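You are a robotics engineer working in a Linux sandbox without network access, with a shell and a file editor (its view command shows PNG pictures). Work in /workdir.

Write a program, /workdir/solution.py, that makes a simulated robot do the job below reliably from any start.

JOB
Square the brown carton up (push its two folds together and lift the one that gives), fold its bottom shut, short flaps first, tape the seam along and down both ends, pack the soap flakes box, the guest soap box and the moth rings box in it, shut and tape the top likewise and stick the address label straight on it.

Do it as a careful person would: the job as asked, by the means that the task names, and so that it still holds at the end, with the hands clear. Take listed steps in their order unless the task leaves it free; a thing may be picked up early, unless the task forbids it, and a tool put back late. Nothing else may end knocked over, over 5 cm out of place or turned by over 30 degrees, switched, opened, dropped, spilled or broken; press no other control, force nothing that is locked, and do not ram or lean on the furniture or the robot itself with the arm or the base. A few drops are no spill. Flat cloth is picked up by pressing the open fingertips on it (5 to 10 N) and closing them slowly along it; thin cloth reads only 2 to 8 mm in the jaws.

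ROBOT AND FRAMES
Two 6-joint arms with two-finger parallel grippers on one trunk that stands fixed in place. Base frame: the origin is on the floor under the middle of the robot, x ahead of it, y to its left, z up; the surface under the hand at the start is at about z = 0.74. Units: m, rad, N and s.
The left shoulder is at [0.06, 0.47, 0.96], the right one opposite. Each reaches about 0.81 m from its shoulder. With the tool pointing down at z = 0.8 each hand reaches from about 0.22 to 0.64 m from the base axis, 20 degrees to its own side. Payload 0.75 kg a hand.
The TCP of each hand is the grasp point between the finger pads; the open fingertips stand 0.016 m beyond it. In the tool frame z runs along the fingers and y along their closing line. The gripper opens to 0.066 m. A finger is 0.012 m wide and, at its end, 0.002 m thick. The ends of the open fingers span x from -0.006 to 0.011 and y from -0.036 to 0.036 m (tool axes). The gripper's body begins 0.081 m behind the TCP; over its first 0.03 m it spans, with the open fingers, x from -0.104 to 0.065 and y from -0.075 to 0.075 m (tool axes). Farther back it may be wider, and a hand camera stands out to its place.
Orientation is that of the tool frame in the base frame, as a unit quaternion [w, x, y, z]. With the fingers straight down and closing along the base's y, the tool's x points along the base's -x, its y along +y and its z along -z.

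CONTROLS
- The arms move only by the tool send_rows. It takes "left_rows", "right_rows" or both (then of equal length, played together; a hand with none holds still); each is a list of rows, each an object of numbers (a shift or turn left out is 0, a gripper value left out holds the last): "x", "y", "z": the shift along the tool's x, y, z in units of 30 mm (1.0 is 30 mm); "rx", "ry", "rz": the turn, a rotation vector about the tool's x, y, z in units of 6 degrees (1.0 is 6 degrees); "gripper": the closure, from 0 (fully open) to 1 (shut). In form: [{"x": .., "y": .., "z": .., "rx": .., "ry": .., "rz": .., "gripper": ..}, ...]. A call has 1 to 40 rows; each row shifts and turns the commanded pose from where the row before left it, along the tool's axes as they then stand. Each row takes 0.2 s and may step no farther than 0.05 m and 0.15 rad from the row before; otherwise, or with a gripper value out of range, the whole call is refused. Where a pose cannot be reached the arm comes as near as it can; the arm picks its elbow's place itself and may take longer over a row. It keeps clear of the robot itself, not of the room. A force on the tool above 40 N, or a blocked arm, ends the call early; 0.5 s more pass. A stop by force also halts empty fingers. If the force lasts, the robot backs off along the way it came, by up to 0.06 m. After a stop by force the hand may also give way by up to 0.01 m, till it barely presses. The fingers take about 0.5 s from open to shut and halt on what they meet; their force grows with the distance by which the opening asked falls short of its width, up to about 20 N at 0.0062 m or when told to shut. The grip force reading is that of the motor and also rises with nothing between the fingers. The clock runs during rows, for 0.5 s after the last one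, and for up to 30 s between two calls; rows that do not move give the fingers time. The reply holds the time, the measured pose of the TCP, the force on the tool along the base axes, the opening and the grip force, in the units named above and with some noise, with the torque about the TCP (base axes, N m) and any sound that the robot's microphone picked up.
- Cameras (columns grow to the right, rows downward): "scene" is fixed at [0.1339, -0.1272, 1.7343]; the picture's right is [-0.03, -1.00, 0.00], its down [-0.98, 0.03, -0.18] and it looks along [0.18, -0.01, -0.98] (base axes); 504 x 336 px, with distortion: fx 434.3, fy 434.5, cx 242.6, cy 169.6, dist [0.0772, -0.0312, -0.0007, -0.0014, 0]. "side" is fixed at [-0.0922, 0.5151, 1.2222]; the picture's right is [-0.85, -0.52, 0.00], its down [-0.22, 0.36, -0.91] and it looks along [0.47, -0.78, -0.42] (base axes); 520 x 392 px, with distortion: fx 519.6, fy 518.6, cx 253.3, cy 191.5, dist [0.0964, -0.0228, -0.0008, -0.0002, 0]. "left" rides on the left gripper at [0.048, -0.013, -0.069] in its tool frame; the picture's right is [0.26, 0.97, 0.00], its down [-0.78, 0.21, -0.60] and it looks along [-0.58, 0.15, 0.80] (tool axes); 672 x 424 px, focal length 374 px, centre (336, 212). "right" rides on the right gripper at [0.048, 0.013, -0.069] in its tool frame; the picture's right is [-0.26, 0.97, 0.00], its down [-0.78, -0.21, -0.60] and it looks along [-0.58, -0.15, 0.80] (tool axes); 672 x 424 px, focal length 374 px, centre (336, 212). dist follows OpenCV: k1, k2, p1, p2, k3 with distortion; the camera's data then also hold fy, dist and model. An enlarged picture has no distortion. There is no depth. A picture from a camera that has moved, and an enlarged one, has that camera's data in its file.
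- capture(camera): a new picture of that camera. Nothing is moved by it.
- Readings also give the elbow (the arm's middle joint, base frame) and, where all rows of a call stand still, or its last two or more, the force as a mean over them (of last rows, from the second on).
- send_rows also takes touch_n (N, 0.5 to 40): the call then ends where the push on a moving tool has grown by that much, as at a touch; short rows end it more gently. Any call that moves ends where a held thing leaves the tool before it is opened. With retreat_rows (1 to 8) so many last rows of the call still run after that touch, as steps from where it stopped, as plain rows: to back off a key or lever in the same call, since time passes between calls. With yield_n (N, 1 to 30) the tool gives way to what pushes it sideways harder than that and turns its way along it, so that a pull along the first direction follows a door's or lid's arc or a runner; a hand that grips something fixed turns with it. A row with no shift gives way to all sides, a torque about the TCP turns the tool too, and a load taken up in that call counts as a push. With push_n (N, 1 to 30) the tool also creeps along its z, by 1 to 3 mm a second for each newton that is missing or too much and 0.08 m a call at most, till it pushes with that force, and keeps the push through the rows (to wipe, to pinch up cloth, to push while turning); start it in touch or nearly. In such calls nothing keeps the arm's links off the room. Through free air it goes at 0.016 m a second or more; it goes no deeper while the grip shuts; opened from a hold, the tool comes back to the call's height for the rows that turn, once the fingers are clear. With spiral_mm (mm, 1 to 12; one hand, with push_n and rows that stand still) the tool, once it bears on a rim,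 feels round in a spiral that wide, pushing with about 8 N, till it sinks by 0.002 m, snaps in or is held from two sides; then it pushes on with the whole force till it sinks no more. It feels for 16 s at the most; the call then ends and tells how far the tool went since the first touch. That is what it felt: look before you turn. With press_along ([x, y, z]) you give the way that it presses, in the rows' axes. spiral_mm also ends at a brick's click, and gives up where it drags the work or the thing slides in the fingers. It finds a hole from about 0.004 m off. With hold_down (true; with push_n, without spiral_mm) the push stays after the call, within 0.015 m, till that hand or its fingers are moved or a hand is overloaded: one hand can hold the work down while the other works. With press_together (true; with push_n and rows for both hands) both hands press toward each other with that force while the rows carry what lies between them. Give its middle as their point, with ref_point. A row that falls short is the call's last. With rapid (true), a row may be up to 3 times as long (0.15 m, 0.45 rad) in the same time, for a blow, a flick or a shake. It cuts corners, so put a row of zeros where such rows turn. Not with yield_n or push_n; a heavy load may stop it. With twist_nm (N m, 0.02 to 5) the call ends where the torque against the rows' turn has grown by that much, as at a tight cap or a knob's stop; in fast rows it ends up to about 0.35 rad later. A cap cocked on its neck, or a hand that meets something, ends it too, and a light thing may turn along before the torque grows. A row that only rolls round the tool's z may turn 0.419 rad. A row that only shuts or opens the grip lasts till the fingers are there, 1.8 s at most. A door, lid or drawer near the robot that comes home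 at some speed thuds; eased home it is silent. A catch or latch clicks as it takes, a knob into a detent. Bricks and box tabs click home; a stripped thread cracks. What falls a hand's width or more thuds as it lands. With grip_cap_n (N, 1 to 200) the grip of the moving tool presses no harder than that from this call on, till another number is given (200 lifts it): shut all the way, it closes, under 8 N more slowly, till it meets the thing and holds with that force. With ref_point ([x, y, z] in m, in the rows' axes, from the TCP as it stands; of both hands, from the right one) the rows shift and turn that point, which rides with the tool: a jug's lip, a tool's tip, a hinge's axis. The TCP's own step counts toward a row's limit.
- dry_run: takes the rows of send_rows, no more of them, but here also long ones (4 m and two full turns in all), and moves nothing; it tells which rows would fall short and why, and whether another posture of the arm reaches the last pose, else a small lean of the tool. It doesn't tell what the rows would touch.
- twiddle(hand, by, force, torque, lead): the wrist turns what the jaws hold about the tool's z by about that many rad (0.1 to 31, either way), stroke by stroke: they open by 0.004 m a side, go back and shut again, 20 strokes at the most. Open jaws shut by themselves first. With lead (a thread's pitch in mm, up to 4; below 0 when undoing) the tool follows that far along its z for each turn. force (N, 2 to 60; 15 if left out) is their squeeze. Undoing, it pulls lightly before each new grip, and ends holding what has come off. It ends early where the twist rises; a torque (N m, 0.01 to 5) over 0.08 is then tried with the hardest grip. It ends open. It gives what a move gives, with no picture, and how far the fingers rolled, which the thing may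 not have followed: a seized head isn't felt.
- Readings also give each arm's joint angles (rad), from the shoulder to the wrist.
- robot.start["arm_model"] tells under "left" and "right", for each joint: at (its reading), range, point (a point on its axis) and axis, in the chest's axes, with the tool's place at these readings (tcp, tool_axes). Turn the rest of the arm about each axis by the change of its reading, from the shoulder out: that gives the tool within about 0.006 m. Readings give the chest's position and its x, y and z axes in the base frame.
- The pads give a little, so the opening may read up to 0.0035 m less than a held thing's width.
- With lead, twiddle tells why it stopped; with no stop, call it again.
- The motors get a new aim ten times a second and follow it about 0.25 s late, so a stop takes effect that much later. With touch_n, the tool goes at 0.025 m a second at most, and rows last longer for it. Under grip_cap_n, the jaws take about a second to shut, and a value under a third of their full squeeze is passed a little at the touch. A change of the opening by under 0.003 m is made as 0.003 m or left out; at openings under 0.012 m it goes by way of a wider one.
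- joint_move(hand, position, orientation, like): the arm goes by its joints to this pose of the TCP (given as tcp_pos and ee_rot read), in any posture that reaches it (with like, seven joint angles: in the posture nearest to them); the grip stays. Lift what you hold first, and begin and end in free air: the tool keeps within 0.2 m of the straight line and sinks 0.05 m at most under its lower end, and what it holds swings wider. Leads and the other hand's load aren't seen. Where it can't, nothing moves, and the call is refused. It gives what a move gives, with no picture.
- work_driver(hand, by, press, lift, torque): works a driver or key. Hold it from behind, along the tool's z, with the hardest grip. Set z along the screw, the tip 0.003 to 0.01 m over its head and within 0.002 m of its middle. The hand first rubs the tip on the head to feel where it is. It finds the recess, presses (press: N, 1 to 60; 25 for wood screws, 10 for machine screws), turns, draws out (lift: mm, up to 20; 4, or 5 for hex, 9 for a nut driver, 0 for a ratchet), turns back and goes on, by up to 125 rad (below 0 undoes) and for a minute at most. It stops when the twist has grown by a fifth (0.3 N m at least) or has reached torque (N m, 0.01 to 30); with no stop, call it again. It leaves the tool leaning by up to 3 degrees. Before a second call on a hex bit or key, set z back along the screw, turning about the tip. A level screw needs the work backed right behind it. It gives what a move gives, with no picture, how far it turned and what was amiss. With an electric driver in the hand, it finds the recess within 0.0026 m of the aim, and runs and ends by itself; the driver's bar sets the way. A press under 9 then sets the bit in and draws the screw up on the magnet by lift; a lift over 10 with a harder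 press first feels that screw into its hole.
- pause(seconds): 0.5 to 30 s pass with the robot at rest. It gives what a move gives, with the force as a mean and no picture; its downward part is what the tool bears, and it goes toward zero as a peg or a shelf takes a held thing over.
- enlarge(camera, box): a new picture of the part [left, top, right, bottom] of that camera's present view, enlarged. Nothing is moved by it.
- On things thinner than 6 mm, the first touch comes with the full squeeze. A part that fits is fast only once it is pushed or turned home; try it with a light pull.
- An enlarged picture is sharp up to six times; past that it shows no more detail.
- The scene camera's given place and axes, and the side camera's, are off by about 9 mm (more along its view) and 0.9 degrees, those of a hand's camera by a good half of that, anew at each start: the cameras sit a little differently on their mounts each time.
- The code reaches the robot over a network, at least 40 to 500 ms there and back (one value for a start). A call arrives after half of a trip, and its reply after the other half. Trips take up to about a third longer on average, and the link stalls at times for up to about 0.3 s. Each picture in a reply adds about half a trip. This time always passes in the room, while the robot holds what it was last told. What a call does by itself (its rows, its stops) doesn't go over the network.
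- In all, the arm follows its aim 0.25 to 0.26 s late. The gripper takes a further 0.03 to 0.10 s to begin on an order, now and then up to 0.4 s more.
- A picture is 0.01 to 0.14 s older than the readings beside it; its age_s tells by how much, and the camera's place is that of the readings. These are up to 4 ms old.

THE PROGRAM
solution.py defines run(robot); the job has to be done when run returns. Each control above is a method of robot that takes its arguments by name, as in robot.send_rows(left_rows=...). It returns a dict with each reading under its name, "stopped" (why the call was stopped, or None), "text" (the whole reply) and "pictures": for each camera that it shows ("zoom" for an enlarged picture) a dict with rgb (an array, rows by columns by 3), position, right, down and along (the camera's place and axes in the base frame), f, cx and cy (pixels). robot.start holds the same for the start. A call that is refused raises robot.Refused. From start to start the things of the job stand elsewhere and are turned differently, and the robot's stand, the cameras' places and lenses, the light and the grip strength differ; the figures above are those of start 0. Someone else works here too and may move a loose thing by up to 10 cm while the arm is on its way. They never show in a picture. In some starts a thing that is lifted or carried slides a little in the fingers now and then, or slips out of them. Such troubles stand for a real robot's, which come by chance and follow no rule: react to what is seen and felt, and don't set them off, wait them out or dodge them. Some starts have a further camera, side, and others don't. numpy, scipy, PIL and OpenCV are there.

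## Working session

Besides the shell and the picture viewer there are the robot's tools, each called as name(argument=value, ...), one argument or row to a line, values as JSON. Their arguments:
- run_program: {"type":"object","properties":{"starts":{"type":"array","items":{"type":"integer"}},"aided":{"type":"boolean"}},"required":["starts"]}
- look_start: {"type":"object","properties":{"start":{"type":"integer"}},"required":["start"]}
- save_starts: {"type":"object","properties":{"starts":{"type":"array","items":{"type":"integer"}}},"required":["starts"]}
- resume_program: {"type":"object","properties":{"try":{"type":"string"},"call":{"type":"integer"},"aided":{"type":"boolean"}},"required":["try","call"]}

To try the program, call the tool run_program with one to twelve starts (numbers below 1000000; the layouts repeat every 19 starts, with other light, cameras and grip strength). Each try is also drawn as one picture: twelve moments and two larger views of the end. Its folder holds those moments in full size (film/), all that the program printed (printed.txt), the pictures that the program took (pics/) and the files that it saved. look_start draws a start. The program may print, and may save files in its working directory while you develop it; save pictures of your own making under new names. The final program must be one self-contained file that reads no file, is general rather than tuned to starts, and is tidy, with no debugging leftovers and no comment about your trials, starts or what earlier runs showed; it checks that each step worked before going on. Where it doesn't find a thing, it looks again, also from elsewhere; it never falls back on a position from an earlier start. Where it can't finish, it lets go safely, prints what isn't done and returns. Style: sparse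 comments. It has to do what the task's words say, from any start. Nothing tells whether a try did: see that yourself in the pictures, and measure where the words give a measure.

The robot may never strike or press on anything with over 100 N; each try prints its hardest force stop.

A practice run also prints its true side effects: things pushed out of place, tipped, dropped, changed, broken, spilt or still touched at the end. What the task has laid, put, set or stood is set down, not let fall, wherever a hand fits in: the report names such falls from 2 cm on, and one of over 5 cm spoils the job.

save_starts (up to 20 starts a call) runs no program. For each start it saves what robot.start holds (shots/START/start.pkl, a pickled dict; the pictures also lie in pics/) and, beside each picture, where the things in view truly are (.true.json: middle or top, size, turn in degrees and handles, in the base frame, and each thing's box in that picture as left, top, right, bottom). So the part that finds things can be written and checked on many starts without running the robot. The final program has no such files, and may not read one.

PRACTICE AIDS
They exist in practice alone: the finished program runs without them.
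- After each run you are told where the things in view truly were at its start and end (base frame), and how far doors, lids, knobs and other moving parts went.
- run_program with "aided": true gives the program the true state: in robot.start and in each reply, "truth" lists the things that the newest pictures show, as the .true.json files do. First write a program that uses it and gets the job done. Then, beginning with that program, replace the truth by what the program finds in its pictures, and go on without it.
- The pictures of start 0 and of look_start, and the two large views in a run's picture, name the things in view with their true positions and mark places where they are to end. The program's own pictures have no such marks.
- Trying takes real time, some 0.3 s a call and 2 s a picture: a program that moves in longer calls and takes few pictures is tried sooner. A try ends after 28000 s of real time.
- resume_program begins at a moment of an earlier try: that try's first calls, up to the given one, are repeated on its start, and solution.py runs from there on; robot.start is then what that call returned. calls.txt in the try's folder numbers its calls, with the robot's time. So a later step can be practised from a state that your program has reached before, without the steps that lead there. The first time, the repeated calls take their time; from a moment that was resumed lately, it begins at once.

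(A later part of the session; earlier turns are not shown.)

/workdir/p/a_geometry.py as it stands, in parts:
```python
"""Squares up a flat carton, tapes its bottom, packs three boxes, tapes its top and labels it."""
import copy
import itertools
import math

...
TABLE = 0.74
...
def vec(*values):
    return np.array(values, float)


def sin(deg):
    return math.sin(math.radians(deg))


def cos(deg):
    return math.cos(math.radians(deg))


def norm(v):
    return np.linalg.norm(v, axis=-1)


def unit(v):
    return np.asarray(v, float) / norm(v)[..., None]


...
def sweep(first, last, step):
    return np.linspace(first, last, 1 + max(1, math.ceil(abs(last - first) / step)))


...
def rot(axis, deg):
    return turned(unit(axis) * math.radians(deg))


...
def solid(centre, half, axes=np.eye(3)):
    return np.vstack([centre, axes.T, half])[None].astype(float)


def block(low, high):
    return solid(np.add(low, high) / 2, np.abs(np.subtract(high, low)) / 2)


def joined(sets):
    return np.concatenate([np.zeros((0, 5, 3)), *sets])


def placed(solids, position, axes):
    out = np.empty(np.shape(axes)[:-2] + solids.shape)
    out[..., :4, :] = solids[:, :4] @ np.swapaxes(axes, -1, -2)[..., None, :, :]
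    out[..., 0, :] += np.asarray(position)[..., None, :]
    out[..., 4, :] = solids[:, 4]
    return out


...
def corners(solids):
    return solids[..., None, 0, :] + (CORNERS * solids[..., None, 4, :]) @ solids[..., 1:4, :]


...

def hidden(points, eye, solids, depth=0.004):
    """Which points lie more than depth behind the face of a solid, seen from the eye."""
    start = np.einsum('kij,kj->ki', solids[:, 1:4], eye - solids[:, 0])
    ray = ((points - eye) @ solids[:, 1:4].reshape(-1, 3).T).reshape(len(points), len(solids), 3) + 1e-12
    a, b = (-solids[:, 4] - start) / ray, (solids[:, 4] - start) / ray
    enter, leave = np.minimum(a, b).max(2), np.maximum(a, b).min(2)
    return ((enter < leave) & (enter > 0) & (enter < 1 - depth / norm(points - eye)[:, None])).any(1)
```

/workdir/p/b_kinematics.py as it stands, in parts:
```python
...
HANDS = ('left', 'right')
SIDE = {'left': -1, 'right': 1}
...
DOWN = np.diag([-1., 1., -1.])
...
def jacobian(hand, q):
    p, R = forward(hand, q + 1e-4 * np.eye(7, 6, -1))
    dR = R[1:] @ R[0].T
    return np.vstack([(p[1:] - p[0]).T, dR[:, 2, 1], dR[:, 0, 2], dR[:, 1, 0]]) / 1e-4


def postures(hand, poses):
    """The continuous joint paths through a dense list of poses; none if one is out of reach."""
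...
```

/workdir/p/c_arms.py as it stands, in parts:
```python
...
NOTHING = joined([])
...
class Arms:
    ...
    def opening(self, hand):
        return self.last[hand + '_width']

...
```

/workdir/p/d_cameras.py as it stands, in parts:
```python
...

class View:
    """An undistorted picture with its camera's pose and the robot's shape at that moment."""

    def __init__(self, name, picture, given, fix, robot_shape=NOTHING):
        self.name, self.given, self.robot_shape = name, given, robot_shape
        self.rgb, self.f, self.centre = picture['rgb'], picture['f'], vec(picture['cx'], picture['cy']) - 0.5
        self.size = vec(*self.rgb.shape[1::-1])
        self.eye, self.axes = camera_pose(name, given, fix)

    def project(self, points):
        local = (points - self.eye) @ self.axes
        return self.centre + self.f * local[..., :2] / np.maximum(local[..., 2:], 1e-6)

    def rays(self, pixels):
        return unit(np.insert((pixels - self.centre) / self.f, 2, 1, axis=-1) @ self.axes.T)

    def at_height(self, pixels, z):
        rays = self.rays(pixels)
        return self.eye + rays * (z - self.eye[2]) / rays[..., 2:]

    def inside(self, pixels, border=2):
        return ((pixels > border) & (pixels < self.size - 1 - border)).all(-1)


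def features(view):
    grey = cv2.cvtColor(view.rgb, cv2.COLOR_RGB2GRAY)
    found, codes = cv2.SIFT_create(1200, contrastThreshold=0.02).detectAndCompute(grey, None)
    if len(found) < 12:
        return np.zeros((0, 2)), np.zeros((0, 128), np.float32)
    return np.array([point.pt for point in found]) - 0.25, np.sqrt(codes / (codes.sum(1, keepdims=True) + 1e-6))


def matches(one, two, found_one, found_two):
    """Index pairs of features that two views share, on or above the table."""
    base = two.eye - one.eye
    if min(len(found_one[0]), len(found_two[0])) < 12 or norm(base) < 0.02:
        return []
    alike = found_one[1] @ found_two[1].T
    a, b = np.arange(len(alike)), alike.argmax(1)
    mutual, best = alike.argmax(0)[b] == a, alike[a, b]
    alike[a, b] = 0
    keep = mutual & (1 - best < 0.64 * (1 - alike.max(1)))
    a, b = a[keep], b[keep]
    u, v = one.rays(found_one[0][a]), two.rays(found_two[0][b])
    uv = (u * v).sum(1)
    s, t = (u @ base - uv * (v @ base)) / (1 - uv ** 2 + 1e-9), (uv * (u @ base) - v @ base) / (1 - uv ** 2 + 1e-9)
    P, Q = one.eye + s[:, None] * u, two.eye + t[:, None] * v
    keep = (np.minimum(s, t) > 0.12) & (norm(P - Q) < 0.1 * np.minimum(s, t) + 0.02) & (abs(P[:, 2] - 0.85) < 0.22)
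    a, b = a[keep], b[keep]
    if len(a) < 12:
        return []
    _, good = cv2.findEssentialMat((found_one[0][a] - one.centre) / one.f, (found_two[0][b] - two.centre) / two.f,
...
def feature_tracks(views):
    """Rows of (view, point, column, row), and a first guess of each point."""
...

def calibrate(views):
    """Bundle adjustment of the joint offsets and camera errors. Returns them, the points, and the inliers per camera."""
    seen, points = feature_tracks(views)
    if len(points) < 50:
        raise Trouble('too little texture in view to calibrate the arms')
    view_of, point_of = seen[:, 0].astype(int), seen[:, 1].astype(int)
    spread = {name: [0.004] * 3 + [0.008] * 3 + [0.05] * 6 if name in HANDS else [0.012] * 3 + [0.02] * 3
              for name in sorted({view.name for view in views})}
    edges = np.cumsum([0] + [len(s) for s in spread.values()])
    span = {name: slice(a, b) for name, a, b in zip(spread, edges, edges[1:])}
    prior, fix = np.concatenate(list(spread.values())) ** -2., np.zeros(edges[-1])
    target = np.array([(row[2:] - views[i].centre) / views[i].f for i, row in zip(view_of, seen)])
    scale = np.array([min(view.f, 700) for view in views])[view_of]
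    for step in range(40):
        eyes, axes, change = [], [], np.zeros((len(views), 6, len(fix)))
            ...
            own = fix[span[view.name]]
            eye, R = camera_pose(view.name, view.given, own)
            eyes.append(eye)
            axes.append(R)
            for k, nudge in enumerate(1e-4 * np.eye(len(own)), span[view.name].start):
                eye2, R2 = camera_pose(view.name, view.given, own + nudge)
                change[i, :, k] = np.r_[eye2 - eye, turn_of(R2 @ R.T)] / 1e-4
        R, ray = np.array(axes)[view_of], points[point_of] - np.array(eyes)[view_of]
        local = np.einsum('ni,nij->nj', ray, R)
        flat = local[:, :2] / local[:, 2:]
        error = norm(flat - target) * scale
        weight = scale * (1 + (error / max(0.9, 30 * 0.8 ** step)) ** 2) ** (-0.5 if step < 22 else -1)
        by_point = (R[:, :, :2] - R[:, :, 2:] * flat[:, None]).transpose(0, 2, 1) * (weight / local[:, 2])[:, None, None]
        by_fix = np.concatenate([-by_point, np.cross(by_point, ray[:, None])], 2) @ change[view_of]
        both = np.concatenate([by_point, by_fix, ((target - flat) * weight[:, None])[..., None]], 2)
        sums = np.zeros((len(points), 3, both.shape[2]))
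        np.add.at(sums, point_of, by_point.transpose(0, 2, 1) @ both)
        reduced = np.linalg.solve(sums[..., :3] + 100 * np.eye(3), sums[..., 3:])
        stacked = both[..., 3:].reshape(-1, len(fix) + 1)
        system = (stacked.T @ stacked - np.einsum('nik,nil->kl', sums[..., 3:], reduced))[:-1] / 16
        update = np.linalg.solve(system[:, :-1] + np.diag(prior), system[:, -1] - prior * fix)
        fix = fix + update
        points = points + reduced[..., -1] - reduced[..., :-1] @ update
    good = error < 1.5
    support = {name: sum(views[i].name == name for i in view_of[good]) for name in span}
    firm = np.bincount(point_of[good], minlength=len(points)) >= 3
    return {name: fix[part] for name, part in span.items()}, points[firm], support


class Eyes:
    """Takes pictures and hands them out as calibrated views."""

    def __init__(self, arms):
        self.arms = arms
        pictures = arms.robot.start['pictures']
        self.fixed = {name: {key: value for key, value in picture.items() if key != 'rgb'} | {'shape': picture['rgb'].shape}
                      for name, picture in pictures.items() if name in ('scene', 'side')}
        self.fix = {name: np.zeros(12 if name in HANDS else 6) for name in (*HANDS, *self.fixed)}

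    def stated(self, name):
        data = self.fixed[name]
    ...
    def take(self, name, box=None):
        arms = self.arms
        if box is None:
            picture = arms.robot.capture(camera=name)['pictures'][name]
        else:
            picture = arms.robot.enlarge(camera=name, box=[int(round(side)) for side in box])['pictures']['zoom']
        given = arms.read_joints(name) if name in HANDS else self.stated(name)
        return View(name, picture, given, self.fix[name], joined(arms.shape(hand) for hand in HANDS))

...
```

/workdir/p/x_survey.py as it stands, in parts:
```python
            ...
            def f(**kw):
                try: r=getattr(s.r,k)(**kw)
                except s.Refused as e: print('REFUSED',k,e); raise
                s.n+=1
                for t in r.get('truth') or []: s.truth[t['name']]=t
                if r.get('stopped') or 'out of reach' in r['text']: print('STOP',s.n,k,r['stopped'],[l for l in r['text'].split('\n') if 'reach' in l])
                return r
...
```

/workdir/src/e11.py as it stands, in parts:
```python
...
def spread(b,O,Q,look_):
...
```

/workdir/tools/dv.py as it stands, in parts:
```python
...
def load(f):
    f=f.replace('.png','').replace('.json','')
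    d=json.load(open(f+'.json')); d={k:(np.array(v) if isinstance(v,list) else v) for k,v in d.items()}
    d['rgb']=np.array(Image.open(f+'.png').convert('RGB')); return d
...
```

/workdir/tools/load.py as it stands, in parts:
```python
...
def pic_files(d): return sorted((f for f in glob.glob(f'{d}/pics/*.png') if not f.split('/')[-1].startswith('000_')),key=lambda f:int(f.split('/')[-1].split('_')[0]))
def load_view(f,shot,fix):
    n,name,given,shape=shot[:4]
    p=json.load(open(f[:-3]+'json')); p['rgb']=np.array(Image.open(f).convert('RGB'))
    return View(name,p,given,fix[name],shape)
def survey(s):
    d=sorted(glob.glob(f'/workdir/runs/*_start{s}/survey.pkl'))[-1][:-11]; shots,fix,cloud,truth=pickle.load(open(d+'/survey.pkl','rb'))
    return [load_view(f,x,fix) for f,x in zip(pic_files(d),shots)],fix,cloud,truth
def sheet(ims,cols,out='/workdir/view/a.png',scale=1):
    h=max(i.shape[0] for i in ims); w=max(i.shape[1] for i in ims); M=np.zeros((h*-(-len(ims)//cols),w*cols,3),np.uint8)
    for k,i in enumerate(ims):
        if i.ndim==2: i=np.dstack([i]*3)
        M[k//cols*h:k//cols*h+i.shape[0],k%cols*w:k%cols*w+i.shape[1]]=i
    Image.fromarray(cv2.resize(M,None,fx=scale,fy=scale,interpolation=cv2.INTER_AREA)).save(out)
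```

```bash
cd /workdir && python - <<'E'
s=open('p/a_geometry.py').read()
i=s.index('def hidden(')
s=s[:i]+'''def cast(eye, points, solids):
    """Rays from an eye through points: the first solid hit (-1: none), its face's normal, and how far past the point."""
    start = np.einsum('kij,kj->ki', solids[:, 1:4], eye - solids[:, 0])
    ray = (unit(points - eye) @ solids[:, 1:4].reshape(-1, 3).T).reshape(len(points), len(solids), 3) + 1e-12
    middle, half = -start / ray, solids[:, 4] / np.abs(ray)
    near = middle - half
    enter = near.max(2)
    enter[(enter > (middle + half).min(2)) | (enter < 0)] = 9
    n, first = np.arange(len(points)), enter.argmin(1)
    normal = solids[first, 1 + near[n, first].argmax(1)]
    return np.where(enter[n, first] < 9, first, -1), normal, enter[n, first] - norm(points - eye)


'''
open('p/a_geometry.py','w').write(s)
s=open('p/d_cameras.py').read()
s=s.replace('''class View:
    """An undistorted picture with its camera's pose and the robot's shape at that moment."""

    def __init__(self, name, picture, given, fix, robot_shape=NOTHING):
        self.name, self.given, self.robot_shape = name, given, robot_shape
''','''def tints(rgb):
    """Log ratios red : green and green : blue, and log brightness."""
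    return np.log(rgb.astype(np.float32) + 4) @ np.float32([[1, 0, 1 / 3], [-1, 1, 1 / 3], [0, -1, 1 / 3]])


def table_tint(views):
    values = np.concatenate([tints(view.rgb[::6, ::6]).reshape(-1, 3) for view in views])
    return np.median(values[(np.abs(values[:, :2]).max(1) < 0.25) & (values[:, 2] > np.percentile(values[:, 2], 55))], 0)


class View:
    """An undistorted picture with its camera's pose and the robot's shape at that moment."""

    def __init__(self, name, picture, given, fix, robot_shape, white):
        self.name, self.given, self.robot_shape, self.white, self.maps = name, given, robot_shape, white, {}
''')
s=s.replace('''        return ((pixels > border) & (pixels < self.size - 1 - border)).all(-1)
''','''        return ((pixels > border) & (pixels < self.size - 1 - border)).all(-1)

    @functools.cached_property
    def tints(self):
        return cv2.GaussianBlur(tints(self.rgb), (0, 0), 0.8) - self.white

    @functools.cached_property
    def covered(self):
        mask = np.zeros(self.rgb.shape[:2], np.uint8)
        for points in corners(grown(self.robot_shape, 0.003)):
            depth = (points - self.eye) @ self.axes[:, 2]
            if depth.min() > 0.005:
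                cv2.fillConvexPoly(mask, cv2.convexHull(self.project(points).astype(np.int32)), 1)
        return mask > 0

    def share(self, colour):
        """How much each pixel looks like a colour, from -1 to 1; 0 where the robot is in the way."""
        if colour not in self.maps:
            hue, (weakest, strongest), (darkest, lightest) = np.float32(colour[:2]), colour[2], colour[3]
            tint, light = self.tints[..., :2], self.tints[..., 2]
            strength = np.clip(tint @ hue / (hue @ hue), weakest, strongest)[..., None]
            off = norm(tint - strength * hue) / (0.045 + 0.12 * norm(hue) * strength[..., 0])
            off += np.abs(light - np.clip(light, darkest, lightest)) / 0.08
            self.maps[colour] = np.where(self.covered, 0, 2 * np.exp(-0.5 * off ** 2) - 1).astype(np.float32)
        return self.maps[colour]

    def read(self, image, points):
        """A map's values at a 2-D array of points; 0 outside the picture."""
        return cv2.remap(image, self.project(points).astype(np.float32), None, cv2.INTER_LINEAR)
''')
s=s.replace('''        self.fix = {name: np.zeros(12 if name in HANDS else 6) for name in (*HANDS, *self.fixed)}
''','''        self.fix = {name: np.zeros(12 if name in HANDS else 6) for name in (*HANDS, *self.fixed)}
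        self.white = dict.fromkeys(self.fix)
''').replace("joined(arms.shape(hand) for hand in HANDS))","joined(arms.shape(hand) for hand in HANDS), self.white[name])")
open('p/d_cameras.py','w').write(s)
s=open('p/a_geometry.py').read()
s=s.replace("import copy\n","import copy\nimport functools\n").replace('''def joined(sets):''','''def grown(solids, by):
    return solids + np.outer([0, 0, 0, 0, by], [1, 1, 1])


def joined(sets):''')
open('p/a_geometry.py','w').write(s)
s=open('tools/load.py').read()
s=s.replace("return View(name,p,given,fix[name],shape)","return View(name,p,given,fix[name],shape,None)").replace("    return [load_view(f,x,fix) for f,x in zip(pic_files(d),shots)],fix,cloud,truth","""    V=[load_view(f,x,fix) for f,x in zip(pic_files(d),shots)]
    for n in fix:
        w=table_tint([v for v in V if v.name==n])
        for v in V:
            if v.name==n: v.white=w
    return V,fix,cloud,truth""")
s+='''def draw(view,*things,colour=(0,255,0)):
    im=view.rgb.copy()
    for t in things:
        e=Edges(t,view,0.006)
        for p,sil in zip(view.project(e.points),e.outer): cv2.circle(im,tuple(int(round(a)) for a in p),0,colour if sil else (255,255,0),-1)
    return im
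'''
open('tools/load.py','w').write(s)
E
cat > p/e_things.py <<'E'
# ---------------------------------------------------------------- models of the things

# A colour is a hue relative to the table's, the range of its strength, and the range of its brightness.
CARD = (0.19, 0.24, (0.75, 2.5), (-2.2, 0.4))
RED = (0.94, 0.0, (0.55, 1.3), (-2.2, 0.2))
ORANGE = (0.38, 0.65, (0.7, 1.4), (-2, 0.2))
WHITE = (-0.02, -0.06, (0, 1.5), (0.16, 1))
DARK = (-0.08, -0.12, (0, 2), (-3, -0.8))
BOXES = {'soap flakes box': ((0.05, 0.085, 0.06), (-0.37, -0.52, (0.6, 1.7), (-2, 0.3))),
         'guest soap box': ((0.045, 0.075, 0.04), (0.36, -0.22, (0.6, 1.7), (-2, 0.4))),
         'moth rings box': ((0.048, 0.048, 0.062), (-0.45, 0.29, (0.55, 1.7), (-2, 0.3)))}
LENGTH, WIDTH, HEIGHT, FLAP, BOARD = 0.21, 0.15, 0.096, 0.0755, 0.003
SIDES = {'near': -Y, 'right': X, 'far': Y, 'left': -X}
LABEL_TOP = TABLE + 0.075


class Thing:
    """A model whose values can be fitted to pictures. It has a shape() and a colour for each of its solids."""
    x = y = yaw = 0.0
    z = TABLE

    def __init__(self, **values):
        vars(self).update(values)

    def but(self, **values):
        return type(self)(**{**vars(self), **values})

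    @property
    def axes(self):
        return rot(Z, self.yaw)

    @property
    def ex(self):
        return vec(cos(self.yaw), sin(self.yaw), 0)

    @property
    def ey(self):
        return vec(-sin(self.yaw), cos(self.yaw), 0)

    def at(self, x=0.0, y=0.0, z=0.0):
        return vec(self.x, self.y, self.z) + self.axes @ vec(x, y, z)

    def solids(self):
        return placed(self.shape(), self.at(), self.axes)

    def towards(self, other, share):
        return self.but(**{key: getattr(self, key) + share * (getattr(other, key) - getattr(self, key)) for key in ('x', 'y', 'yaw')})


class Box(Thing):
    """Its x runs across the faces by which it is gripped."""

    def shape(self):
        return solid(self.size[2] / 2 * Z, vec(*self.size) / 2)


class Label(Thing):
    z, colours = LABEL_TOP, [WHITE]

    def shape(self):
        return solid(0 * Z, (0.038, 0.057, 0.0002))


class Feeder(Thing):
    """With the label on it, which juts out along -y."""
    z, colours = LABEL_TOP, [WHITE, DARK]

    def shape(self):
        return joined([Label().shape(), block((-0.06, -0.033, -0.0005), (0.06, 0.085, TABLE - LABEL_TOP))])


class Gun(Thing):
    """Its origin is the place on the handle where it is gripped; x points ahead, the roller lies toward -y."""
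    z, colours = TABLE + 0.029, [RED, RED] + [ORANGE] * 6 + [RED] * 4 + [DARK] * 2
    ROLLER = vec(0.229, -0.035, 0)

    def shape(self):
        def disc(centre, radius, half, n):
            return [solid(centre, (radius, radius * math.tan(math.pi / 2 / n), half), rot(Z, 180 * k / n)) for k in range(n)]
        return joined([solid(-0.0035 * X, (0.0615, 0.011, 0.012)), solid(-0.0035 * X, (0.0615, 0.007, 0.018)),
                       *disc(vec(0.12, 0.027, 0), 0.0545, 0.024, 6), *disc(vec(0.12, 0.027, 0), 0.031, 0.026, 4),
                       *disc(self.ROLLER, 0.012, 0.025, 2)])


class Carton(Thing):
    """x points to the right. Lying, the origin is on the table under the lowest wall; standing, amid the upper opening.

    The named flaps are those of the end being worked on, from 0 (straight on) to 90 (folded); legs are the other four.
    """
    colours = [CARD] * 12
    lying, wall, legs = True, 2.0, 0.0
    near = right = far = left = 0.0

    def shape(self):
        slant = vec(cos(self.wall), sin(self.wall), 0)
        first = vec(-LENGTH / 2, BOARD, 0) if self.lying else -LENGTH / 2 * X - WIDTH / 2 * slant
        folds = [first, first + LENGTH * X, first + LENGTH * X + WIDTH * slant, first + WIDTH * slant, first]
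        upper = HEIGHT / 2 if self.lying else 0
        parts = []
        for side, a, b in zip(SIDES, folds, folds[1:]):
            along, long = unit(b - a), side in ('near', 'far')
            out, half = np.cross(along, Z), norm(b - a) / 2
            middle = (a + b) / 2 + out * BOARD / 2 + (upper - HEIGHT / 2) * Z
            parts.append(solid(middle, (half + BOARD * long, BOARD / 2, HEIGHT / 2), np.column_stack([along, out, Z])))
            for up, angle in ((Z, getattr(self, side)), (-Z, self.legs)):
                way = up * cos(angle) - out * sin(angle)
                hinge = middle + up * (HEIGHT / 2 - (0 if long else 0.0035))
                parts.append(solid(hinge + way * FLAP / 2, (half - 0.001, BOARD / 2, FLAP / 2),
                                   np.column_stack([along, np.cross(way, along), way])))
        return placed(joined(parts), 0 * Z, rot(X, 90 * self.lying))

    def out(self, side):
        return self.axes @ SIDES[side]

    def on_flap(self, side, angle, reach, off=0.0):
        """A point of a flap's outer face at a fold angle, reach from the crease and off above the face."""
        half, drop = ((WIDTH + BOARD) / 2, 0) if side in ('near', 'far') else ((LENGTH + BOARD) / 2, 0.0035)
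        off += 0.0017
        return (self.at(z=reach * cos(angle) + off * sin(angle) - drop)
                + self.out(side) * (half - reach * sin(angle) + off * cos(angle)))


E
cat > p/f_fitting.py <<'E'
# ---------------------------------------------------------------- fitting models to pictures

EDGE_LINES = np.array([(np.insert(signs, k, 0), np.eye(3)[k]) for k in range(3) for signs in itertools.product((-1, 1), repeat=2)])


class Edges:
    """Points on the edges of a model that a view should show, with the solid seen on either side of them."""

    def __init__(self, thing, view, spacing=0.01, cover=NOTHING):
        solids = thing.solids()
        eye = np.einsum('kij,kj->ki', solids[:, 1:4], view.eye - solids[:, 0])
        facing = (EDGE_LINES[:, 0] * eye[:, None] > solids[:, None, 4]).any(2)
        count = np.round(2 * solids[:, 4] @ EDGE_LINES[:, 1].T / spacing + 0.1).astype(int) * facing
        part, line = np.divmod(np.repeat(np.arange(count.size), count.ravel()), 12)
        along = np.concatenate([(np.arange(n) + 0.5) / n * 2 - 1 for n in count.ravel()])
        self.part, self.local = part, EDGE_LINES[line, 0] + EDGE_LINES[line, 1] * along[:, None]
        self.points = self.on(solids)
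        across = np.cross(unit(self.points - view.eye), solids[part, 1 + line // 4])
        self.across, pixels = unit(across + 1e-9), view.project(self.points)
        self.keep(view.inside(pixels, 6) & (norm(across) > 0.3))
        self.keep(~view.covered[tuple(view.project(self.points).astype(int).T[::-1])])
        self.keep(cast(view.eye, self.points, joined([solids, cover]))[2] > -0.0015)
        (one, normal_one, past_one), (two, normal_two, past_two) = (
            cast(view.eye, self.points + side * self.across, solids) for side in (-0.0007, 0.0007))
        self.sides, self.outer = np.column_stack([one, two]), (one < 0) != (two < 0)
        unlike = np.array([[a != b for a in thing.colours] for b in thing.colours])[one, two]
        crease = (np.abs((normal_one * normal_two).sum(1)) < 0.8) | (np.abs(past_one - past_two) > 0.02)
        self.outer |= unlike & (one >= 0)
        self.keep(self.outer | crease & (one >= 0))

    def keep(self, which):
        vars(self).update({key: value[which] for key, value in vars(self).items()})

    def on(self, solids):
        own = solids[self.part]
        return own[:, 0] + np.einsum('ni,nij->nj', self.local * own[:, 4], own[:, 1:4])

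    def evidence(self, thing, view, offsets):
        """How much the picture looks like each edge, at even offsets across it."""
        step = offsets[1] - offsets[0]
        pixel = np.median(norm(self.points - view.eye)) / view.f
        k = max(1, round(pixel / step))
        wide = offsets[0] + step * np.arange(-2 * k, len(offsets) + 2 * k)
        points = self.points[:, None] + wide[:, None] * self.across[:, None]
        tint = view.read(view.tints, points)
        slope = norm((tint[:, 3 * k:-k] - tint[:, k:-3 * k]) * [1.5, 1.5, 1])
        shares = {colour: view.read(view.share(colour), points) / 2 + 0.5 for colour in set(thing.colours)}
        shares, n = np.array([shares[colour] for colour in thing.colours]), np.arange(len(points))
        fits = 1.0
        for (own, other), part in zip((self.sides.T, self.sides.T[::-1]), (slice(0, -4 * k), slice(4 * k, None))):
            fits = fits * np.where(own[:, None] >= 0, shares[own, n], 1 - shares[other, n])[:, part]
        near_best = cv2.dilate(slope, np.ones((1, 4 * k + 1)))
        return (slope / (near_best + 1e-6)) ** 4 * slope / (slope + 0.08) * (0.1 + fits) * np.where(self.outer, 1, 0.6)[:, None]


def search(thing, views, reach, turn, cover=NOTHING):
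    """The place and turn within some range at which the model's colours fit best, and how well, from -1 to 1."""
    random, radius = np.random.default_rng(0), np.ptp(corners(thing.solids())[..., :2], axis=(0, 1)).max() / 2
    blur = min(max(reach / 3, 0.006), 0.025, 0.6 * radius)
    centre = thing.solids()[:, 0].mean(0)
    shifts, turns = sweep(-reach, reach, blur / 2), sweep(-turn, turn, math.degrees(blur / radius) / 1.5)
    shifts = np.array(list(itertools.product(shifts, shifts, [0])))
    score, total = np.zeros((len(turns), len(shifts))), 1e-9
    for view in views:
        edges = Edges(thing, view, 0.006, cover)
        edges.keep(edges.outer)
        if len(edges.points) < 5:
            continue
        which = random.integers(len(edges.points), size=240)
        points = edges.points[which] + random.uniform(-1.5 * blur, 1.5 * blur, (240, 1)) * edges.across[which]
        hit = cast(view.eye, points, thing.solids())[0]
        colour_of, sign = np.where(hit < 0, edges.sides[which].max(1), hit), np.where(hit < 0, -1., 1.)
        weight = len(edges.points) / 240
        total += len(edges.points)
        for colour in set(thing.colours):
            own = np.array([colour == other for other in thing.colours])[colour_of]
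            for i, angle in enumerate(turns if own.any() else ()):
                spots = centre + (points[own] - centre) @ rot(Z, angle).T + shifts[:, None]
                score[i] += weight * view.read(view.share(colour), spots) @ sign[own]
    score = score / total - 0.01 * norm(shifts) / reach - 0.01 * np.abs(turns)[:, None] / turn
    i, j = np.unravel_index(score.argmax(), score.shape)
    x, y, _ = centre + shifts[j] + rot(Z, turns[i]) @ (thing.at() - centre)
    thing = thing.but(x=x, y=y, yaw=thing.yaw + turns[i])
    if blur > 0.008:
        return search(thing, views, blur * 0.9, math.degrees(blur / radius), cover)
    return thing, score[i, j]


def refine(thing, views, spread, cover=NOTHING):
    """Fits the values named in spread to the pictures' edges. Also gives the share of the outline that was found."""
    keys, first = list(spread), vec(*(getattr(thing, key) for key in spread))
    doubt = vec(*spread.values(), *(0.001 if view.name in HANDS else 0.002 for view in views for _ in 'uv'))
    change, share = np.zeros(len(doubt)), 0.0
    for reach, blurs in ((0.012, (0.005, 0.003)), (0.006, (0.002, 0.0012)), (0.004, (0.001, 0.0007))):
        offsets, rows, evidence, outer = np.linspace(-reach, reach, 25), [], [], []
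        nudged = [thing.but(**{key: getattr(thing, key) + 0.01 * spread[key]}).solids() for key in keys]
        for i, view in enumerate(views):
            edges = Edges(thing, view, cover=cover)
            if len(edges.points) > 3:
                J = np.zeros((len(edges.points), len(doubt)))
                J[:, :len(keys)] = np.transpose([((edges.on(solids) - edges.points) * edges.across).sum(1) / 0.01 for solids in nudged])
                own = slice(len(keys) + 2 * i, len(keys) + 2 * i + 2)
                J[:, own] = edges.across @ view.axes[:, :2] * doubt[own]
                edges.points = edges.points + edges.across * (J[:, own] @ change[own])[:, None]
                rows.append(J)
                evidence.append(edges.evidence(thing, view, offsets))
                outer.append(edges.outer)
        if not rows:
            return thing, 0.0
        J, evidence, outer, step = np.concatenate(rows), np.concatenate(evidence), np.concatenate(outer), 0 * change
        for blur in np.repeat(blurs, 5):
            likely = evidence * np.exp(-0.5 * ((offsets - (J @ step)[:, None]) / blur) ** 2)
            mass = likely.sum(1) + 1e-9
            weighted = J.T * (mass / (mass + 0.4)) / (3 * blur) ** 2
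            step = np.linalg.solve(weighted @ J + np.eye(len(doubt)), weighted @ (likely @ offsets / mass) - change)
        change += step
        thing = thing.but(**dict(zip(keys, first + (change * doubt)[:len(keys)])))
        found = (evidence * (np.abs(offsets - (J @ step)[:, None]) < 0.002)).max(1) > 0.25
        share = found[outer].sum() / (outer.sum() + 5)
    return thing, share


E
cat > /tmp/f.py <<'E'
exec(open('/workdir/tools/load.py').read())
def true_things(T):
    o={}
    t=T['brown carton']; o['carton']=Carton(x=t['centre'][0],y=t['centre'][1],yaw=t['yaw'])
    for n,(sz,c) in BOXES.items(): t=T[n]; o[n]=Box(size=sz,colours=[c],x=t['centre'][0],y=t['centre'][1],yaw=t['yaw'])
    t=T['address label']; o['label']=Feeder(x=t['centre'][0],y=t['centre'][1],yaw=t['yaw'])
    t=T['red tape gun']; p=np.array(t['centre'])+rot(Z,t['yaw'])@[-0.088,-0.0175,0]; o['gun']=Gun(x=p[0],y=p[1],yaw=t['yaw'])
    return o
if __name__=='__main__':
  ims=[]
  for s in map(int,sys.argv[1:]):
    V,fix,cloud,T=survey(s); O=true_things(T); F=[]
    for n,t in O.items():
        out=[]
        for cam in('scene','left','right'):
            vs=V[-4:] if cam=='scene' else [v for v in V if v.name==cam]; t0=time.time()
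            g,sc=search(t.but(x=t.x+0.01,y=t.y-0.012,yaw=t.yaw+4),vs,0.03,10) if cam=='scene' else (F[-1],0); t1=time.time()
            g,q=refine(g,vs,dict(x=0.01,y=0.01,yaw=4)); 
            if cam=='scene': F.append(g)
            out.append(f'{cam[0]} {1000*(g.x-t.x):5.1f} {1000*(g.y-t.y):5.1f} {g.yaw-t.yaw:4.1f} sc{sc:.2f} q{q:.2f} {t1-t0:.1f}+{time.time()-t1:.1f}s')
        print(s,n[:6].ljust(6),*out,sep=' | ')
    ims+=[draw(v,*F) for v in V[-4:]]
  sheet(ims[:8],4 if len(ims)>4 else 2,scale=1 if len(ims)>4 else 1.5)
E
OMP_NUM_THREADS=1 python /tmp/f.py 0 2>&1 | tail -12
```

```text
0 | carton | s  11.9  -0.8  0.0 sc0.77 q0.91 0.2+0.0s | l  13.0  -3.7  0.1 sc0.00 q0.95 0.0+0.3s | r  12.8  -1.1  0.1 sc0.00 q0.91 0.0+0.3s
0 | soap f | s  10.7   1.3 -0.5 sc0.89 q0.89 0.0+0.0s | l  10.6  -0.1 -0.2 sc0.00 q0.94 0.0+0.1s | r  10.0   0.6  0.2 sc0.00 q0.91 0.0+0.1s
0 | guest  | s  10.5   0.9  0.2 sc0.83 q0.90 0.0+0.0s | l  10.2   0.2  0.3 sc0.00 q0.92 0.0+0.1s | r   9.9   0.7  1.0 sc0.00 q0.69 0.0+0.1s
0 | moth r | s  10.9   0.4  1.5 sc0.84 q0.80 0.0+0.0s | l  10.4  -1.1  0.6 sc0.00 q0.68 0.0+0.1s | r   9.5  -0.5  1.1 sc0.00 q0.83 0.0+0.1s
0 | label  | s  10.3   0.9  0.5 sc0.63 q0.76 0.0+0.0s | l  10.8   0.0  0.3 sc0.00 q0.74 0.0+0.3s | r   9.9   2.0  0.7 sc0.00 q0.75 0.0+0.3s
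0 | gun    | s  15.8  -3.3 -1.0 sc0.50 q0.59 0.1+0.1s | l  16.2  -9.7 -2.5 sc0.00 q0.48 0.0+0.1s | r  14.7  -6.7 -1.3 sc0.00 q0.71 0.0+0.1s
```

View /workdir/view/a.png

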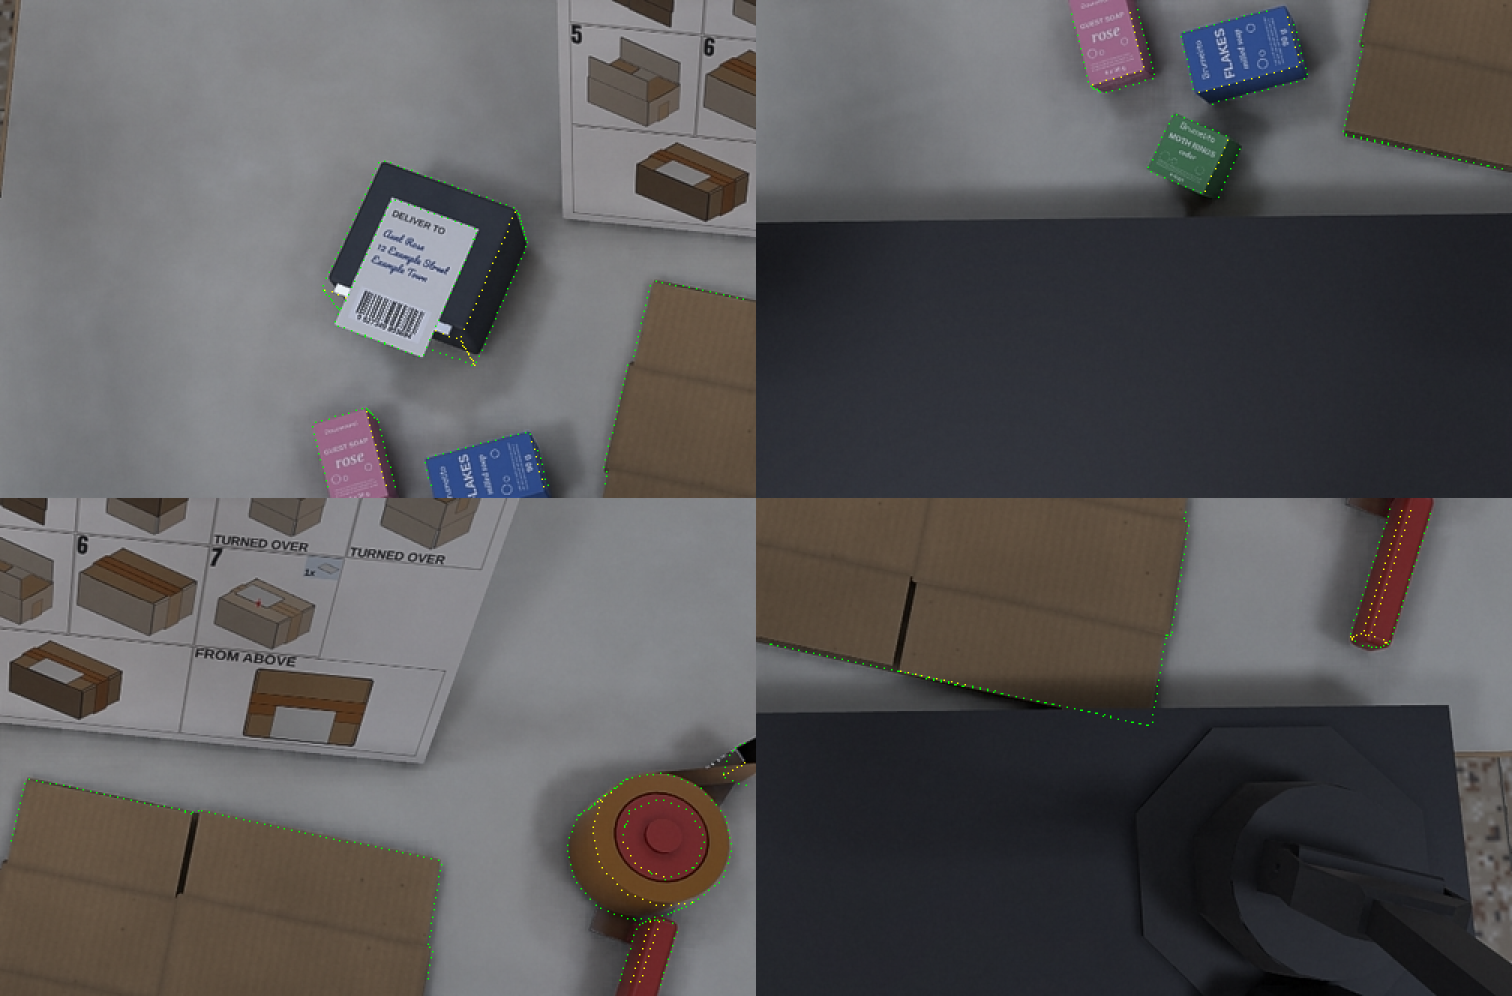

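```bash
cd /workdir && export OMP_NUM_THREADS=1 && (python /tmp/f.py 1 2 3 4 5 > /tmp/o1 2>&1 & python /tmp/f.py 6 7 8 9 10 11 > /tmp/o2 2>&1; wait); cat /tmp/o1 /tmp/o2 | grep -E "carton|soap f|Error|gun" | sed -E 's/ sc[-0-9.]+ q([0-9.]+) [0-9.+]+s/ q\1/g' | cut -c1-130; cat shots/0/pics/000_left.json
```

```text
    t=T['red tape gun']; p=np.array(t['centre'])+rot(Z,t['yaw'])@[-0.088,-0.0175,0]; o['gun']=Gun(x=p[0],y=p[1],yaw=t['yaw'])
KeyError: 'red tape gun'
6 | carton | s  -0.7  -1.0 -0.0 q0.98 | l  -0.5  -3.0  0.1 q0.92 | r  -0.7  -0.2  0.1 q0.96
6 | soap f | s  -1.2  -1.6 -0.0 q0.89 | l  -1.0  -1.4 -0.0 q0.98 | r  -1.1  -1.3 -0.8 q0.95
6 | gun    | s   4.5   0.6 -0.2 q0.56 | l   4.4   0.4 -0.5 q0.59 | r   0.9  -0.8 -1.1 q0.50
7 | carton | s   4.3  -1.3 -0.0 q0.97 | l   4.4  -4.6 -0.1 q0.90 | r   3.9  -2.2 -0.0 q0.99
7 | soap f | s   4.7  -1.3 -0.0 q0.90 | l   5.1  -2.4 -0.7 q0.99 | r   4.7  -0.7 -0.2 q0.97
7 | gun    | s   9.0  -1.4  0.2 q0.54 | l   3.2   0.7 -2.1 q0.37 | r   6.7   0.2 -2.7 q0.49
8 | carton | s  11.0   6.0  0.4 q0.97 | l  12.1   1.1  0.6 q0.92 | r  12.4   5.1  0.5 q0.90
8 | soap f | s   8.5   7.6  0.5 q0.92 | l   7.6   4.6  0.5 q0.94 | r   7.0   7.8  0.5 q0.97
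8 | gun    | s  18.7  -4.2  3.3 q0.36 | l  20.9  -5.0 -1.6 q0.47 | r  20.4  -3.9  2.0 q0.49
9 | carton | s  -0.8  -5.2 -0.9 q0.98 | l   2.9  -6.6 -1.1 q0.91 | r   3.2  -3.6 -1.0 q0.92
9 | soap f | s   1.8  -2.6 -1.4 q0.85 | l   3.4  -3.5 -1.1 q0.94 | r   2.3  -0.7 -0.7 q0.94
9 | gun    | s   0.5  -9.6 -0.2 q0.57 | l   3.6 -11.1 -1.8 q0.54 | r   1.3  -5.0 -1.3 q0.52
10 | carton | s  -2.4  -5.6 -0.4 q0.98 | l  -2.3  -6.9 -0.3 q0.98 | r  -2.0  -6.2 -0.3 q0.95
10 | soap f | s   0.8  -4.6 -1.0 q0.90 | l   1.0  -5.0 -0.8 q0.97 | r  -0.2  -4.3 -1.1 q0.95
10 | gun    | s  -0.7  -7.4 -0.5 q0.54 | l  -1.0 -12.0 -0.3 q0.52 | r  -1.4  -9.3 -0.9 q0.65
11 | carton | s   2.8   3.0 -0.1 q0.98 | l   3.0   1.7 -0.1 q0.92 | r   3.0   5.8 -0.4 q0.91
11 | soap f | s   2.1   2.1 -0.0 q0.88 | l   2.2   2.2  0.2 q0.98 | r   3.2   2.2 -0.0 q0.91
11 | gun    | s   9.5   7.6  0.1 q0.46 | l   5.0   8.9 -2.4 q0.55 | r   8.2   5.7 -0.4 q0.54
{"position": [0.3028, 0.0436, 1.0525], "right": [-0.2538, 0.9671, 0.0122], "down": [0.7814, 0.1976, 0.5921], "along": [0.5703, 0.1599, -0.8058], "f": 373.5, "cx": 336.0, "cy": 212.0, "age_s": 0.021}
```

```bash
cd /workdir && cat > /tmp/cal3.py <<'E'
exec(open('/workdir/tools/load.py').read())
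import os
src=open('/workdir/p/d_cameras.py').read(); src=src[src.index('def calibrate'):src.index('class Eyes')]
src=src.replace("seen, points = feature_tracks(views)","seen, points = TR[0], TR[1].copy()").replace("[0.05] * 6 if","[0.05] * 6 + EXTRA if").replace("good = error < 1.5","good = error < 1.5; STAT.update(error=error,view_of=view_of,cov=np.linalg.inv(system[:, :-1] + np.diag(prior)),span=span,reduced=reduced,points=points)")
src=src.replace("        error = norm(flat - target) * scale\n","""        D=np.zeros((len(flat),2,len(fix)))
        for h in HANDS:
            m=np.array([views[i].name==h for i in view_of]); k=span[h].start+12; r2=(flat[m]**2).sum(1,keepdims=True)
            D[m,:,k]=flat[m]; D[m,:,k+1]=flat[m]*r2; D[m,0,k+2]=1; D[m,1,k+3]=1
        flat0=flat; flat=flat+D@fix
        error = norm(flat - target) * scale\n""").replace("@ change[view_of]","@ change[view_of] + D*weight[:,None,None]")
STAT={}; exec(src); cp0=camera_pose
def camera_pose(n,g,f): return cp0(n,g,f[:12])
for s in map(int,sys.argv[1:]):
    V,fix,cloud,T=survey(s); A=V; V=V[:-4]; f=f'/tmp/c/{s}.pkl'
    if not os.path.exists(f):
        for v in V: v.eye,v.axes=camera_pose(v.name,v.given,np.zeros(12 if v.name in HANDS else 6))
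        pickle.dump(feature_tracks(V),open(f,'wb'))
    TR=pickle.load(open(f,'rb'))
    for EXTRA in([1e-6]*4,[0.01,0.01,0.003,0.003]):
        fix,cloud,sup=calibrate(V); t=T['soap flakes box']; c=np.array(t['centre'])
        for v in A: v.eye,v.axes=camera_pose(v.name,v.given,fix[v.name])
        sz,col=BOXES['soap flakes box']; b=Box(size=sz,colours=[col],x=c[0],y=c[1],yaw=t['yaw']); g=refine(search(b,A[-4:],0.03,10)[0],A[-4:],dict(x=.01,y=.01,yaw=4))[0]
        L=T['address label']; m=(norm(cloud[:,:2]-L['centre'][:2])<0.04)&(abs(cloud[:,2]-0.815)<0.012)
        i=norm(STAT['points']-c).argmin(); Jp=-STAT['reduced'][i,:,:-1]; C=STAT['cov']; sd=lambda J:(1000*np.sqrt(np.diag(J@C@J.T))).round(1); rel=[]
        for h in HANDS:
            q=postures(h,[(vec(0.33,-0.1*SIDE[h],0.85),rot(X,40*SIDE[h])@DOWN)])[0][0]; Jt=np.zeros_like(Jp); k=STAT['span'][h].start+6; Jt[:,k:k+6]=jacobian(h,q)[:3]; rel.append(sd(Jt-Jp))
        print(s,'err',(1000*vec(g.x-b.x,g.y-b.y,np.median(cloud[m,2])-0.815)).round(1),'sd',sd(Jp),'rel',*rel,'med',round(np.median(STAT['error']),3),(1000*fix['left'][12:]).round(1),(1000*fix['right'][12:]).round(1))
E
export OMP_NUM_THREADS=1; (python /tmp/cal3.py 0 8 7 6 > /tmp/o1 2>&1 & python /tmp/cal3.py 9 10 5 11 > /tmp/o2 2>&1; wait); cat /tmp/o1 /tmp/o2 | tail -20 | tr -s ' '
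```

```text
0 err [10.7 1.3 3.6] sd [0.9 0.8 1.3] rel [0.8 0.7 1. ] [0.5 0.5 0.7] med 0.323 [ 0. -0. 0. -0.] [0. 0. 0. 0.]
0 err [10.7 1.3 3.5] sd [0.9 0.8 1.3] rel [0.8 0.7 1.1] [0.6 0.6 0.7] med 0.323 [ 0. -0.8 0.8 0. ] [1.1 2.3 0.6 1.1]
8 err [8.5 7.6 5.5] sd [1.2 0.9 1. ] rel [0.6 0.8 0.8] [0.8 0.9 0.9] med 0.404 [ 0. 0. -0. 0.] [-0. -0. 0. -0.]
8 err [8.7 7.5 5.9] sd [1.2 1. 1. ] rel [0.7 0.8 0.8] [0.8 0.9 0.9] med 0.396 [ 2.8 -0.6 -0.8 1.1] [-1.4 -1.9 0. -0.3]
7 err [ 4.7 -1.3 3.4] sd [0.9 0.8 1.1] rel [0.6 0.7 0.9] [0.6 0.5 0.8] med 0.293 [ 0. -0. -0. 0.] [-0. -0. -0. 0.]
7 err [ 4.7 -1.3 3.5] sd [0.9 0.8 1.2] rel [0.7 0.7 1. ] [0.7 0.5 0.9] med 0.296 [ 0.4 -0.4 -0.1 0.2] [-0.6 -1. -0.4 0.9]
6 err [-1.2 -1.5 -0. ] sd [1.1 1. 1.2] rel [0.7 0.9 1.2] [0.7 0.7 0.9] med 0.362 [ 0. 0. 0. -0.] [-0. -0. 0. 0.]
6 err [-1.1 -1.7 0.2] sd [1.1 1. 1.2] rel [0.7 0.9 1.2] [0.7 0.7 0.9] med 0.361 [ 3.7 1.1 0.2 -0.2] [-5. -3.8 0.1 0.3]
9 err [ 1.8 -2.7 5.4] sd [0.9 0.7 0.9] rel [0.5 0.7 0.9] [0.7 0.6 1.1] med 0.381 [-0. -0. 0. -0.] [-0. -0. 0. -0.]
9 err [ 1.6 -2.6 5.5] sd [1. 0.7 0.9] rel [0.5 0.8 1. ] [0.7 0.7 1.1] med 0.381 [-3.2 -0.6 0.4 -0.5] [-2.3 -0.2 0.8 -0.3]
10 err [ 0.8 -4.5 2.4] sd [0.8 0.7 0.9] rel [0.3 0.4 0.3] [0.7 0.7 0.9] med 0.312 [-0. -0. 0. 0.] [ 0. 0. 0. -0.]
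10 err [ 0.9 -4.5 2.2] sd [0.8 0.8 0.9] rel [0.3 0.4 0.3] [0.7 0.7 0.9] med 0.327 [-3.2 -0.8 0.3 0.4] [ 4.7 2.1 0.3 -0.1]
5 err [-4. -1.1 2.8] sd [1. 0.9 1.6] rel [0.6 0.8 1.4] [0.5 0.6 1. ] med 0.329 [-0. -0. 0. 0.] [ 0. 0. -0. -0.]
5 err [-3.8 -1.1 2.8] sd [1. 0.9 1.6] rel [0.7 0.8 1.4] [0.5 0.7 1.1] med 0.329 [-1.5 -2.1 0.6 0.4] [ 6.2 1.9 -0.5 -0.2]
11 err [ 2.1 2.1 -0.6] sd [1.3 1.3 1.4] rel [0.9 1. 1.2] [1.1 1.1 1.2] med 0.373 [ 0. 0. -0. 0.] [-0. -0. -0. -0.]
11 err [ 1.9 1.8 -0.6] sd [1.3 1.3 1.4] rel [0.9 1. 1.2] [1.1 1.1 1.3] med 0.363 [ 0.7 0.4 -1.4 0.1] [-4. -2.5 -0.2 -0.5]
```

```bash
cd /workdir && python - <<'E'
import pickle,numpy as np
np.set_printoptions(precision=4,suppress=True,linewidth=200)
for s in (0,5,6,8,9,10):
    S=pickle.load(open(f'shots/{s}/start.pkl','rb')); m=S['arm_model']['left']
    print(s,S['chest position'],np.array(S['chest axes'])[0],[ (j.get('point')) for j in (m['joints'] if 'joints' in m else [])][:2] or str(m)[:200])
E
cat > /tmp/rig.py <<'E'
exec(open('/tmp/f.py').read().split("if __name__")[0].replace("    t=T['red tape gun']","    return o\n    t=T['red tape gun']"))
for s in map(int,sys.argv[1:]):
    V,fix,cloud,T=survey(s); O=true_things(T); H=[v for v in V if v.name in HANDS]; P=[];Q=[]
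    for n,t in O.items():
        g,sc=search(t,V[-4:],0.03,10); g,q=refine(g,H,dict(x=0.01,y=0.01,z=0.006,yaw=4)); P.append(t.at()); Q.append(g.at())
        if n=='carton':
            for l in((0.24,0.1,0),(0.24,-0.1,0)): P.append(t.at(*l)); Q.append(g.at(*l))
    P,Q=np.array(P),np.array(Q); R=Rotation.align_vectors(Q-Q.mean(0),P-P.mean(0))[0]; res=Q-Q.mean(0)-R.apply(P-P.mean(0))
    print(s,'shift',(1000*(Q-P).mean(0)).round(1),'rot',np.degrees(R.as_rotvec()).round(2),'res',(1000*np.abs(res).max(0)).round(1),'dz',(1000*(Q-P)[:,2]).round(1))
E
export OMP_NUM_THREADS=1; (python /tmp/rig.py 0 1 2 3 4 5 > /tmp/o1 2>&1 & python /tmp/rig.py 6 7 8 9 10 11 > /tmp/o2 2>&1; wait); cat /tmp/o1 /tmp/o2 | tail -20 | tr -s ' '
```

```text
0 [-0.0, -0.0001, 0.9599] [1. 0. 0.] {'at': [0.95993, 0.54838, 0.00017, 1.028, 0.0, 1.57952, 0.95731], 'range': [[-3.05433, 3.05433], [-1.81514, 1.22173], [0.0, 0.0], [0.03491, 3.10669], [-3.05433, 3.05433], [-1.8326, 2.19911], [-3.05433
5 [-0.0, 0.0001, 0.9602] [ 1.     -0.0002  0.    ] {'at': [0.8868, 0.19967, 0.00017, 1.47725, -0.00052, 1.47725, 0.88506], 'range': [[-3.05433, 3.05433], [-1.81514, 1.22173], [0.0, 0.0], [0.03491, 3.10669], [-3.05433, 3.05433], [-1.8326, 2.19911], [-3
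6 [0.0, 0.0001, 0.9601] [ 1.     -0.0002  0.    ] {'at': [0.8868, 0.18884, 0.00017, 1.35193, -0.00052, 1.61338, 0.88383], 'range': [[-3.05433, 3.05433], [-1.81514, 1.22173], [0.0, 0.0], [0.03491, 3.10669], [-3.05433, 3.05433], [-1.8326, 2.19911], [-3
8 [0.0, 0.0, 0.96] [ 1.     -0.0002  0.    ] {'at': [0.95382, 0.53198, 0.00017, 0.93811, 0.0, 1.68704, 0.95173], 'range': [[-3.05433, 3.05433], [-1.81514, 1.22173], [0.0, 0.0], [0.03491, 3.10669], [-3.05433, 3.05433], [-1.8326, 2.19911], [-3.054
9 [0.0, -0.0, 0.96] [1. 0. 0.] {'at': [1.05016, 0.2522, 0.00017, 1.17216, 0.00017, 1.72945, 1.04824], 'range': [[-3.05433, 3.05433], [-1.81514, 1.22173], [0.0, 0.0], [0.03491, 3.10669], [-3.05433, 3.05433], [-1.8326, 2.19911], [-3.
10 [0.0, -0.0001, 0.9599] [ 1.     -0.0002  0.    ] {'at': [1.04632, 0.21939, 0.00017, 1.24494, -0.00035, 1.68965, 1.04458], 'range': [[-3.05433, 3.05433], [-1.81514, 1.22173], [0.0, 0.0], [0.03491, 3.10669], [-3.05433, 3.05433], [-1.8326, 2.19911], [-
0 shift [10.5 -0.3 2.7] rot [-0.42 -0.04 0.12] res [0.2 1.1 1.3] dz [4.6 4.6 4.6 1.7 0.8 1.3 1.2]
1 shift [-5.4 0.5 -0.5] rot [-0.05 0.13 0.39] res [0.9 1.9 1.1] dz [-0.1 -0.1 -0.1 -0.9 0.4 -0.7 -1.8]
2 shift [-4.8 0.2 1.3] rot [-0.2 0.14 0.21] res [0.9 1. 1.1] dz [ 2.4 2.4 2.4 -0.3 1.1 1.1 0. ]
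3 shift [ 0.5 1.4 -1. ] rot [-0.24 0.22 0.42] res [0.6 0.9 1.6] dz [ 0.1 0.1 0.1 -1.9 -0.3 -2.1 -3.4]
4 shift [0.7 1.3 1.1] rot [-0.18 -0.12 0.69] res [0.6 1.3 0.7] dz [ 1.9 1.9 1.9 0.5 0.7 -0. 0.8]
5 shift [-5.6 -1.4 2.1] rot [ 0.05 0.31 -0.79] res [0.3 0.5 0.7] dz [1.9 1.9 1.9 2. 2.7 3.1 1. ]
6 shift [-0.3 -1.3 -0.6] rot [-0.11 0.2 0.01] res [0.9 1.7 1. ] dz [-0.2 -0.2 -0.2 -1.1 -1.7 0.5 -1.5]
7 shift [ 3.5 -1.7 2.5] rot [-0.23 -0.04 -0.26] res [0.6 0.9 0.8] dz [3.6 3.6 3.6 1.2 2. 1.4 1.6]
8 shift [7.9 5.8 4.5] rot [-0.22 -0.1 0.56] res [0.5 0.8 0.8] dz [5.6 5.6 5.6 3.8 3.8 3.2 3.7]
9 shift [ 0.8 -3.1 3.9] rot [-0.21 -0.16 -0.82] res [1.1 1.2 0.7] dz [4.9 4.9 4.9 2.6 3.1 3. 3.8]
10 shift [-1.3 -5.1 2.4] rot [-0.21 0.04 -0.68] res [1.1 1.5 1.4] dz [3.5 3.5 3.5 0.6 1.7 2.4 1.7]
11 shift [ 2.6 2.6 -1.5] rot [-0.05 0.06 0.07] res [1.3 1.4 0.7] dz [-1.4 -1.4 -1.4 -1.4 -2.1 -0.8 -2.1]
```

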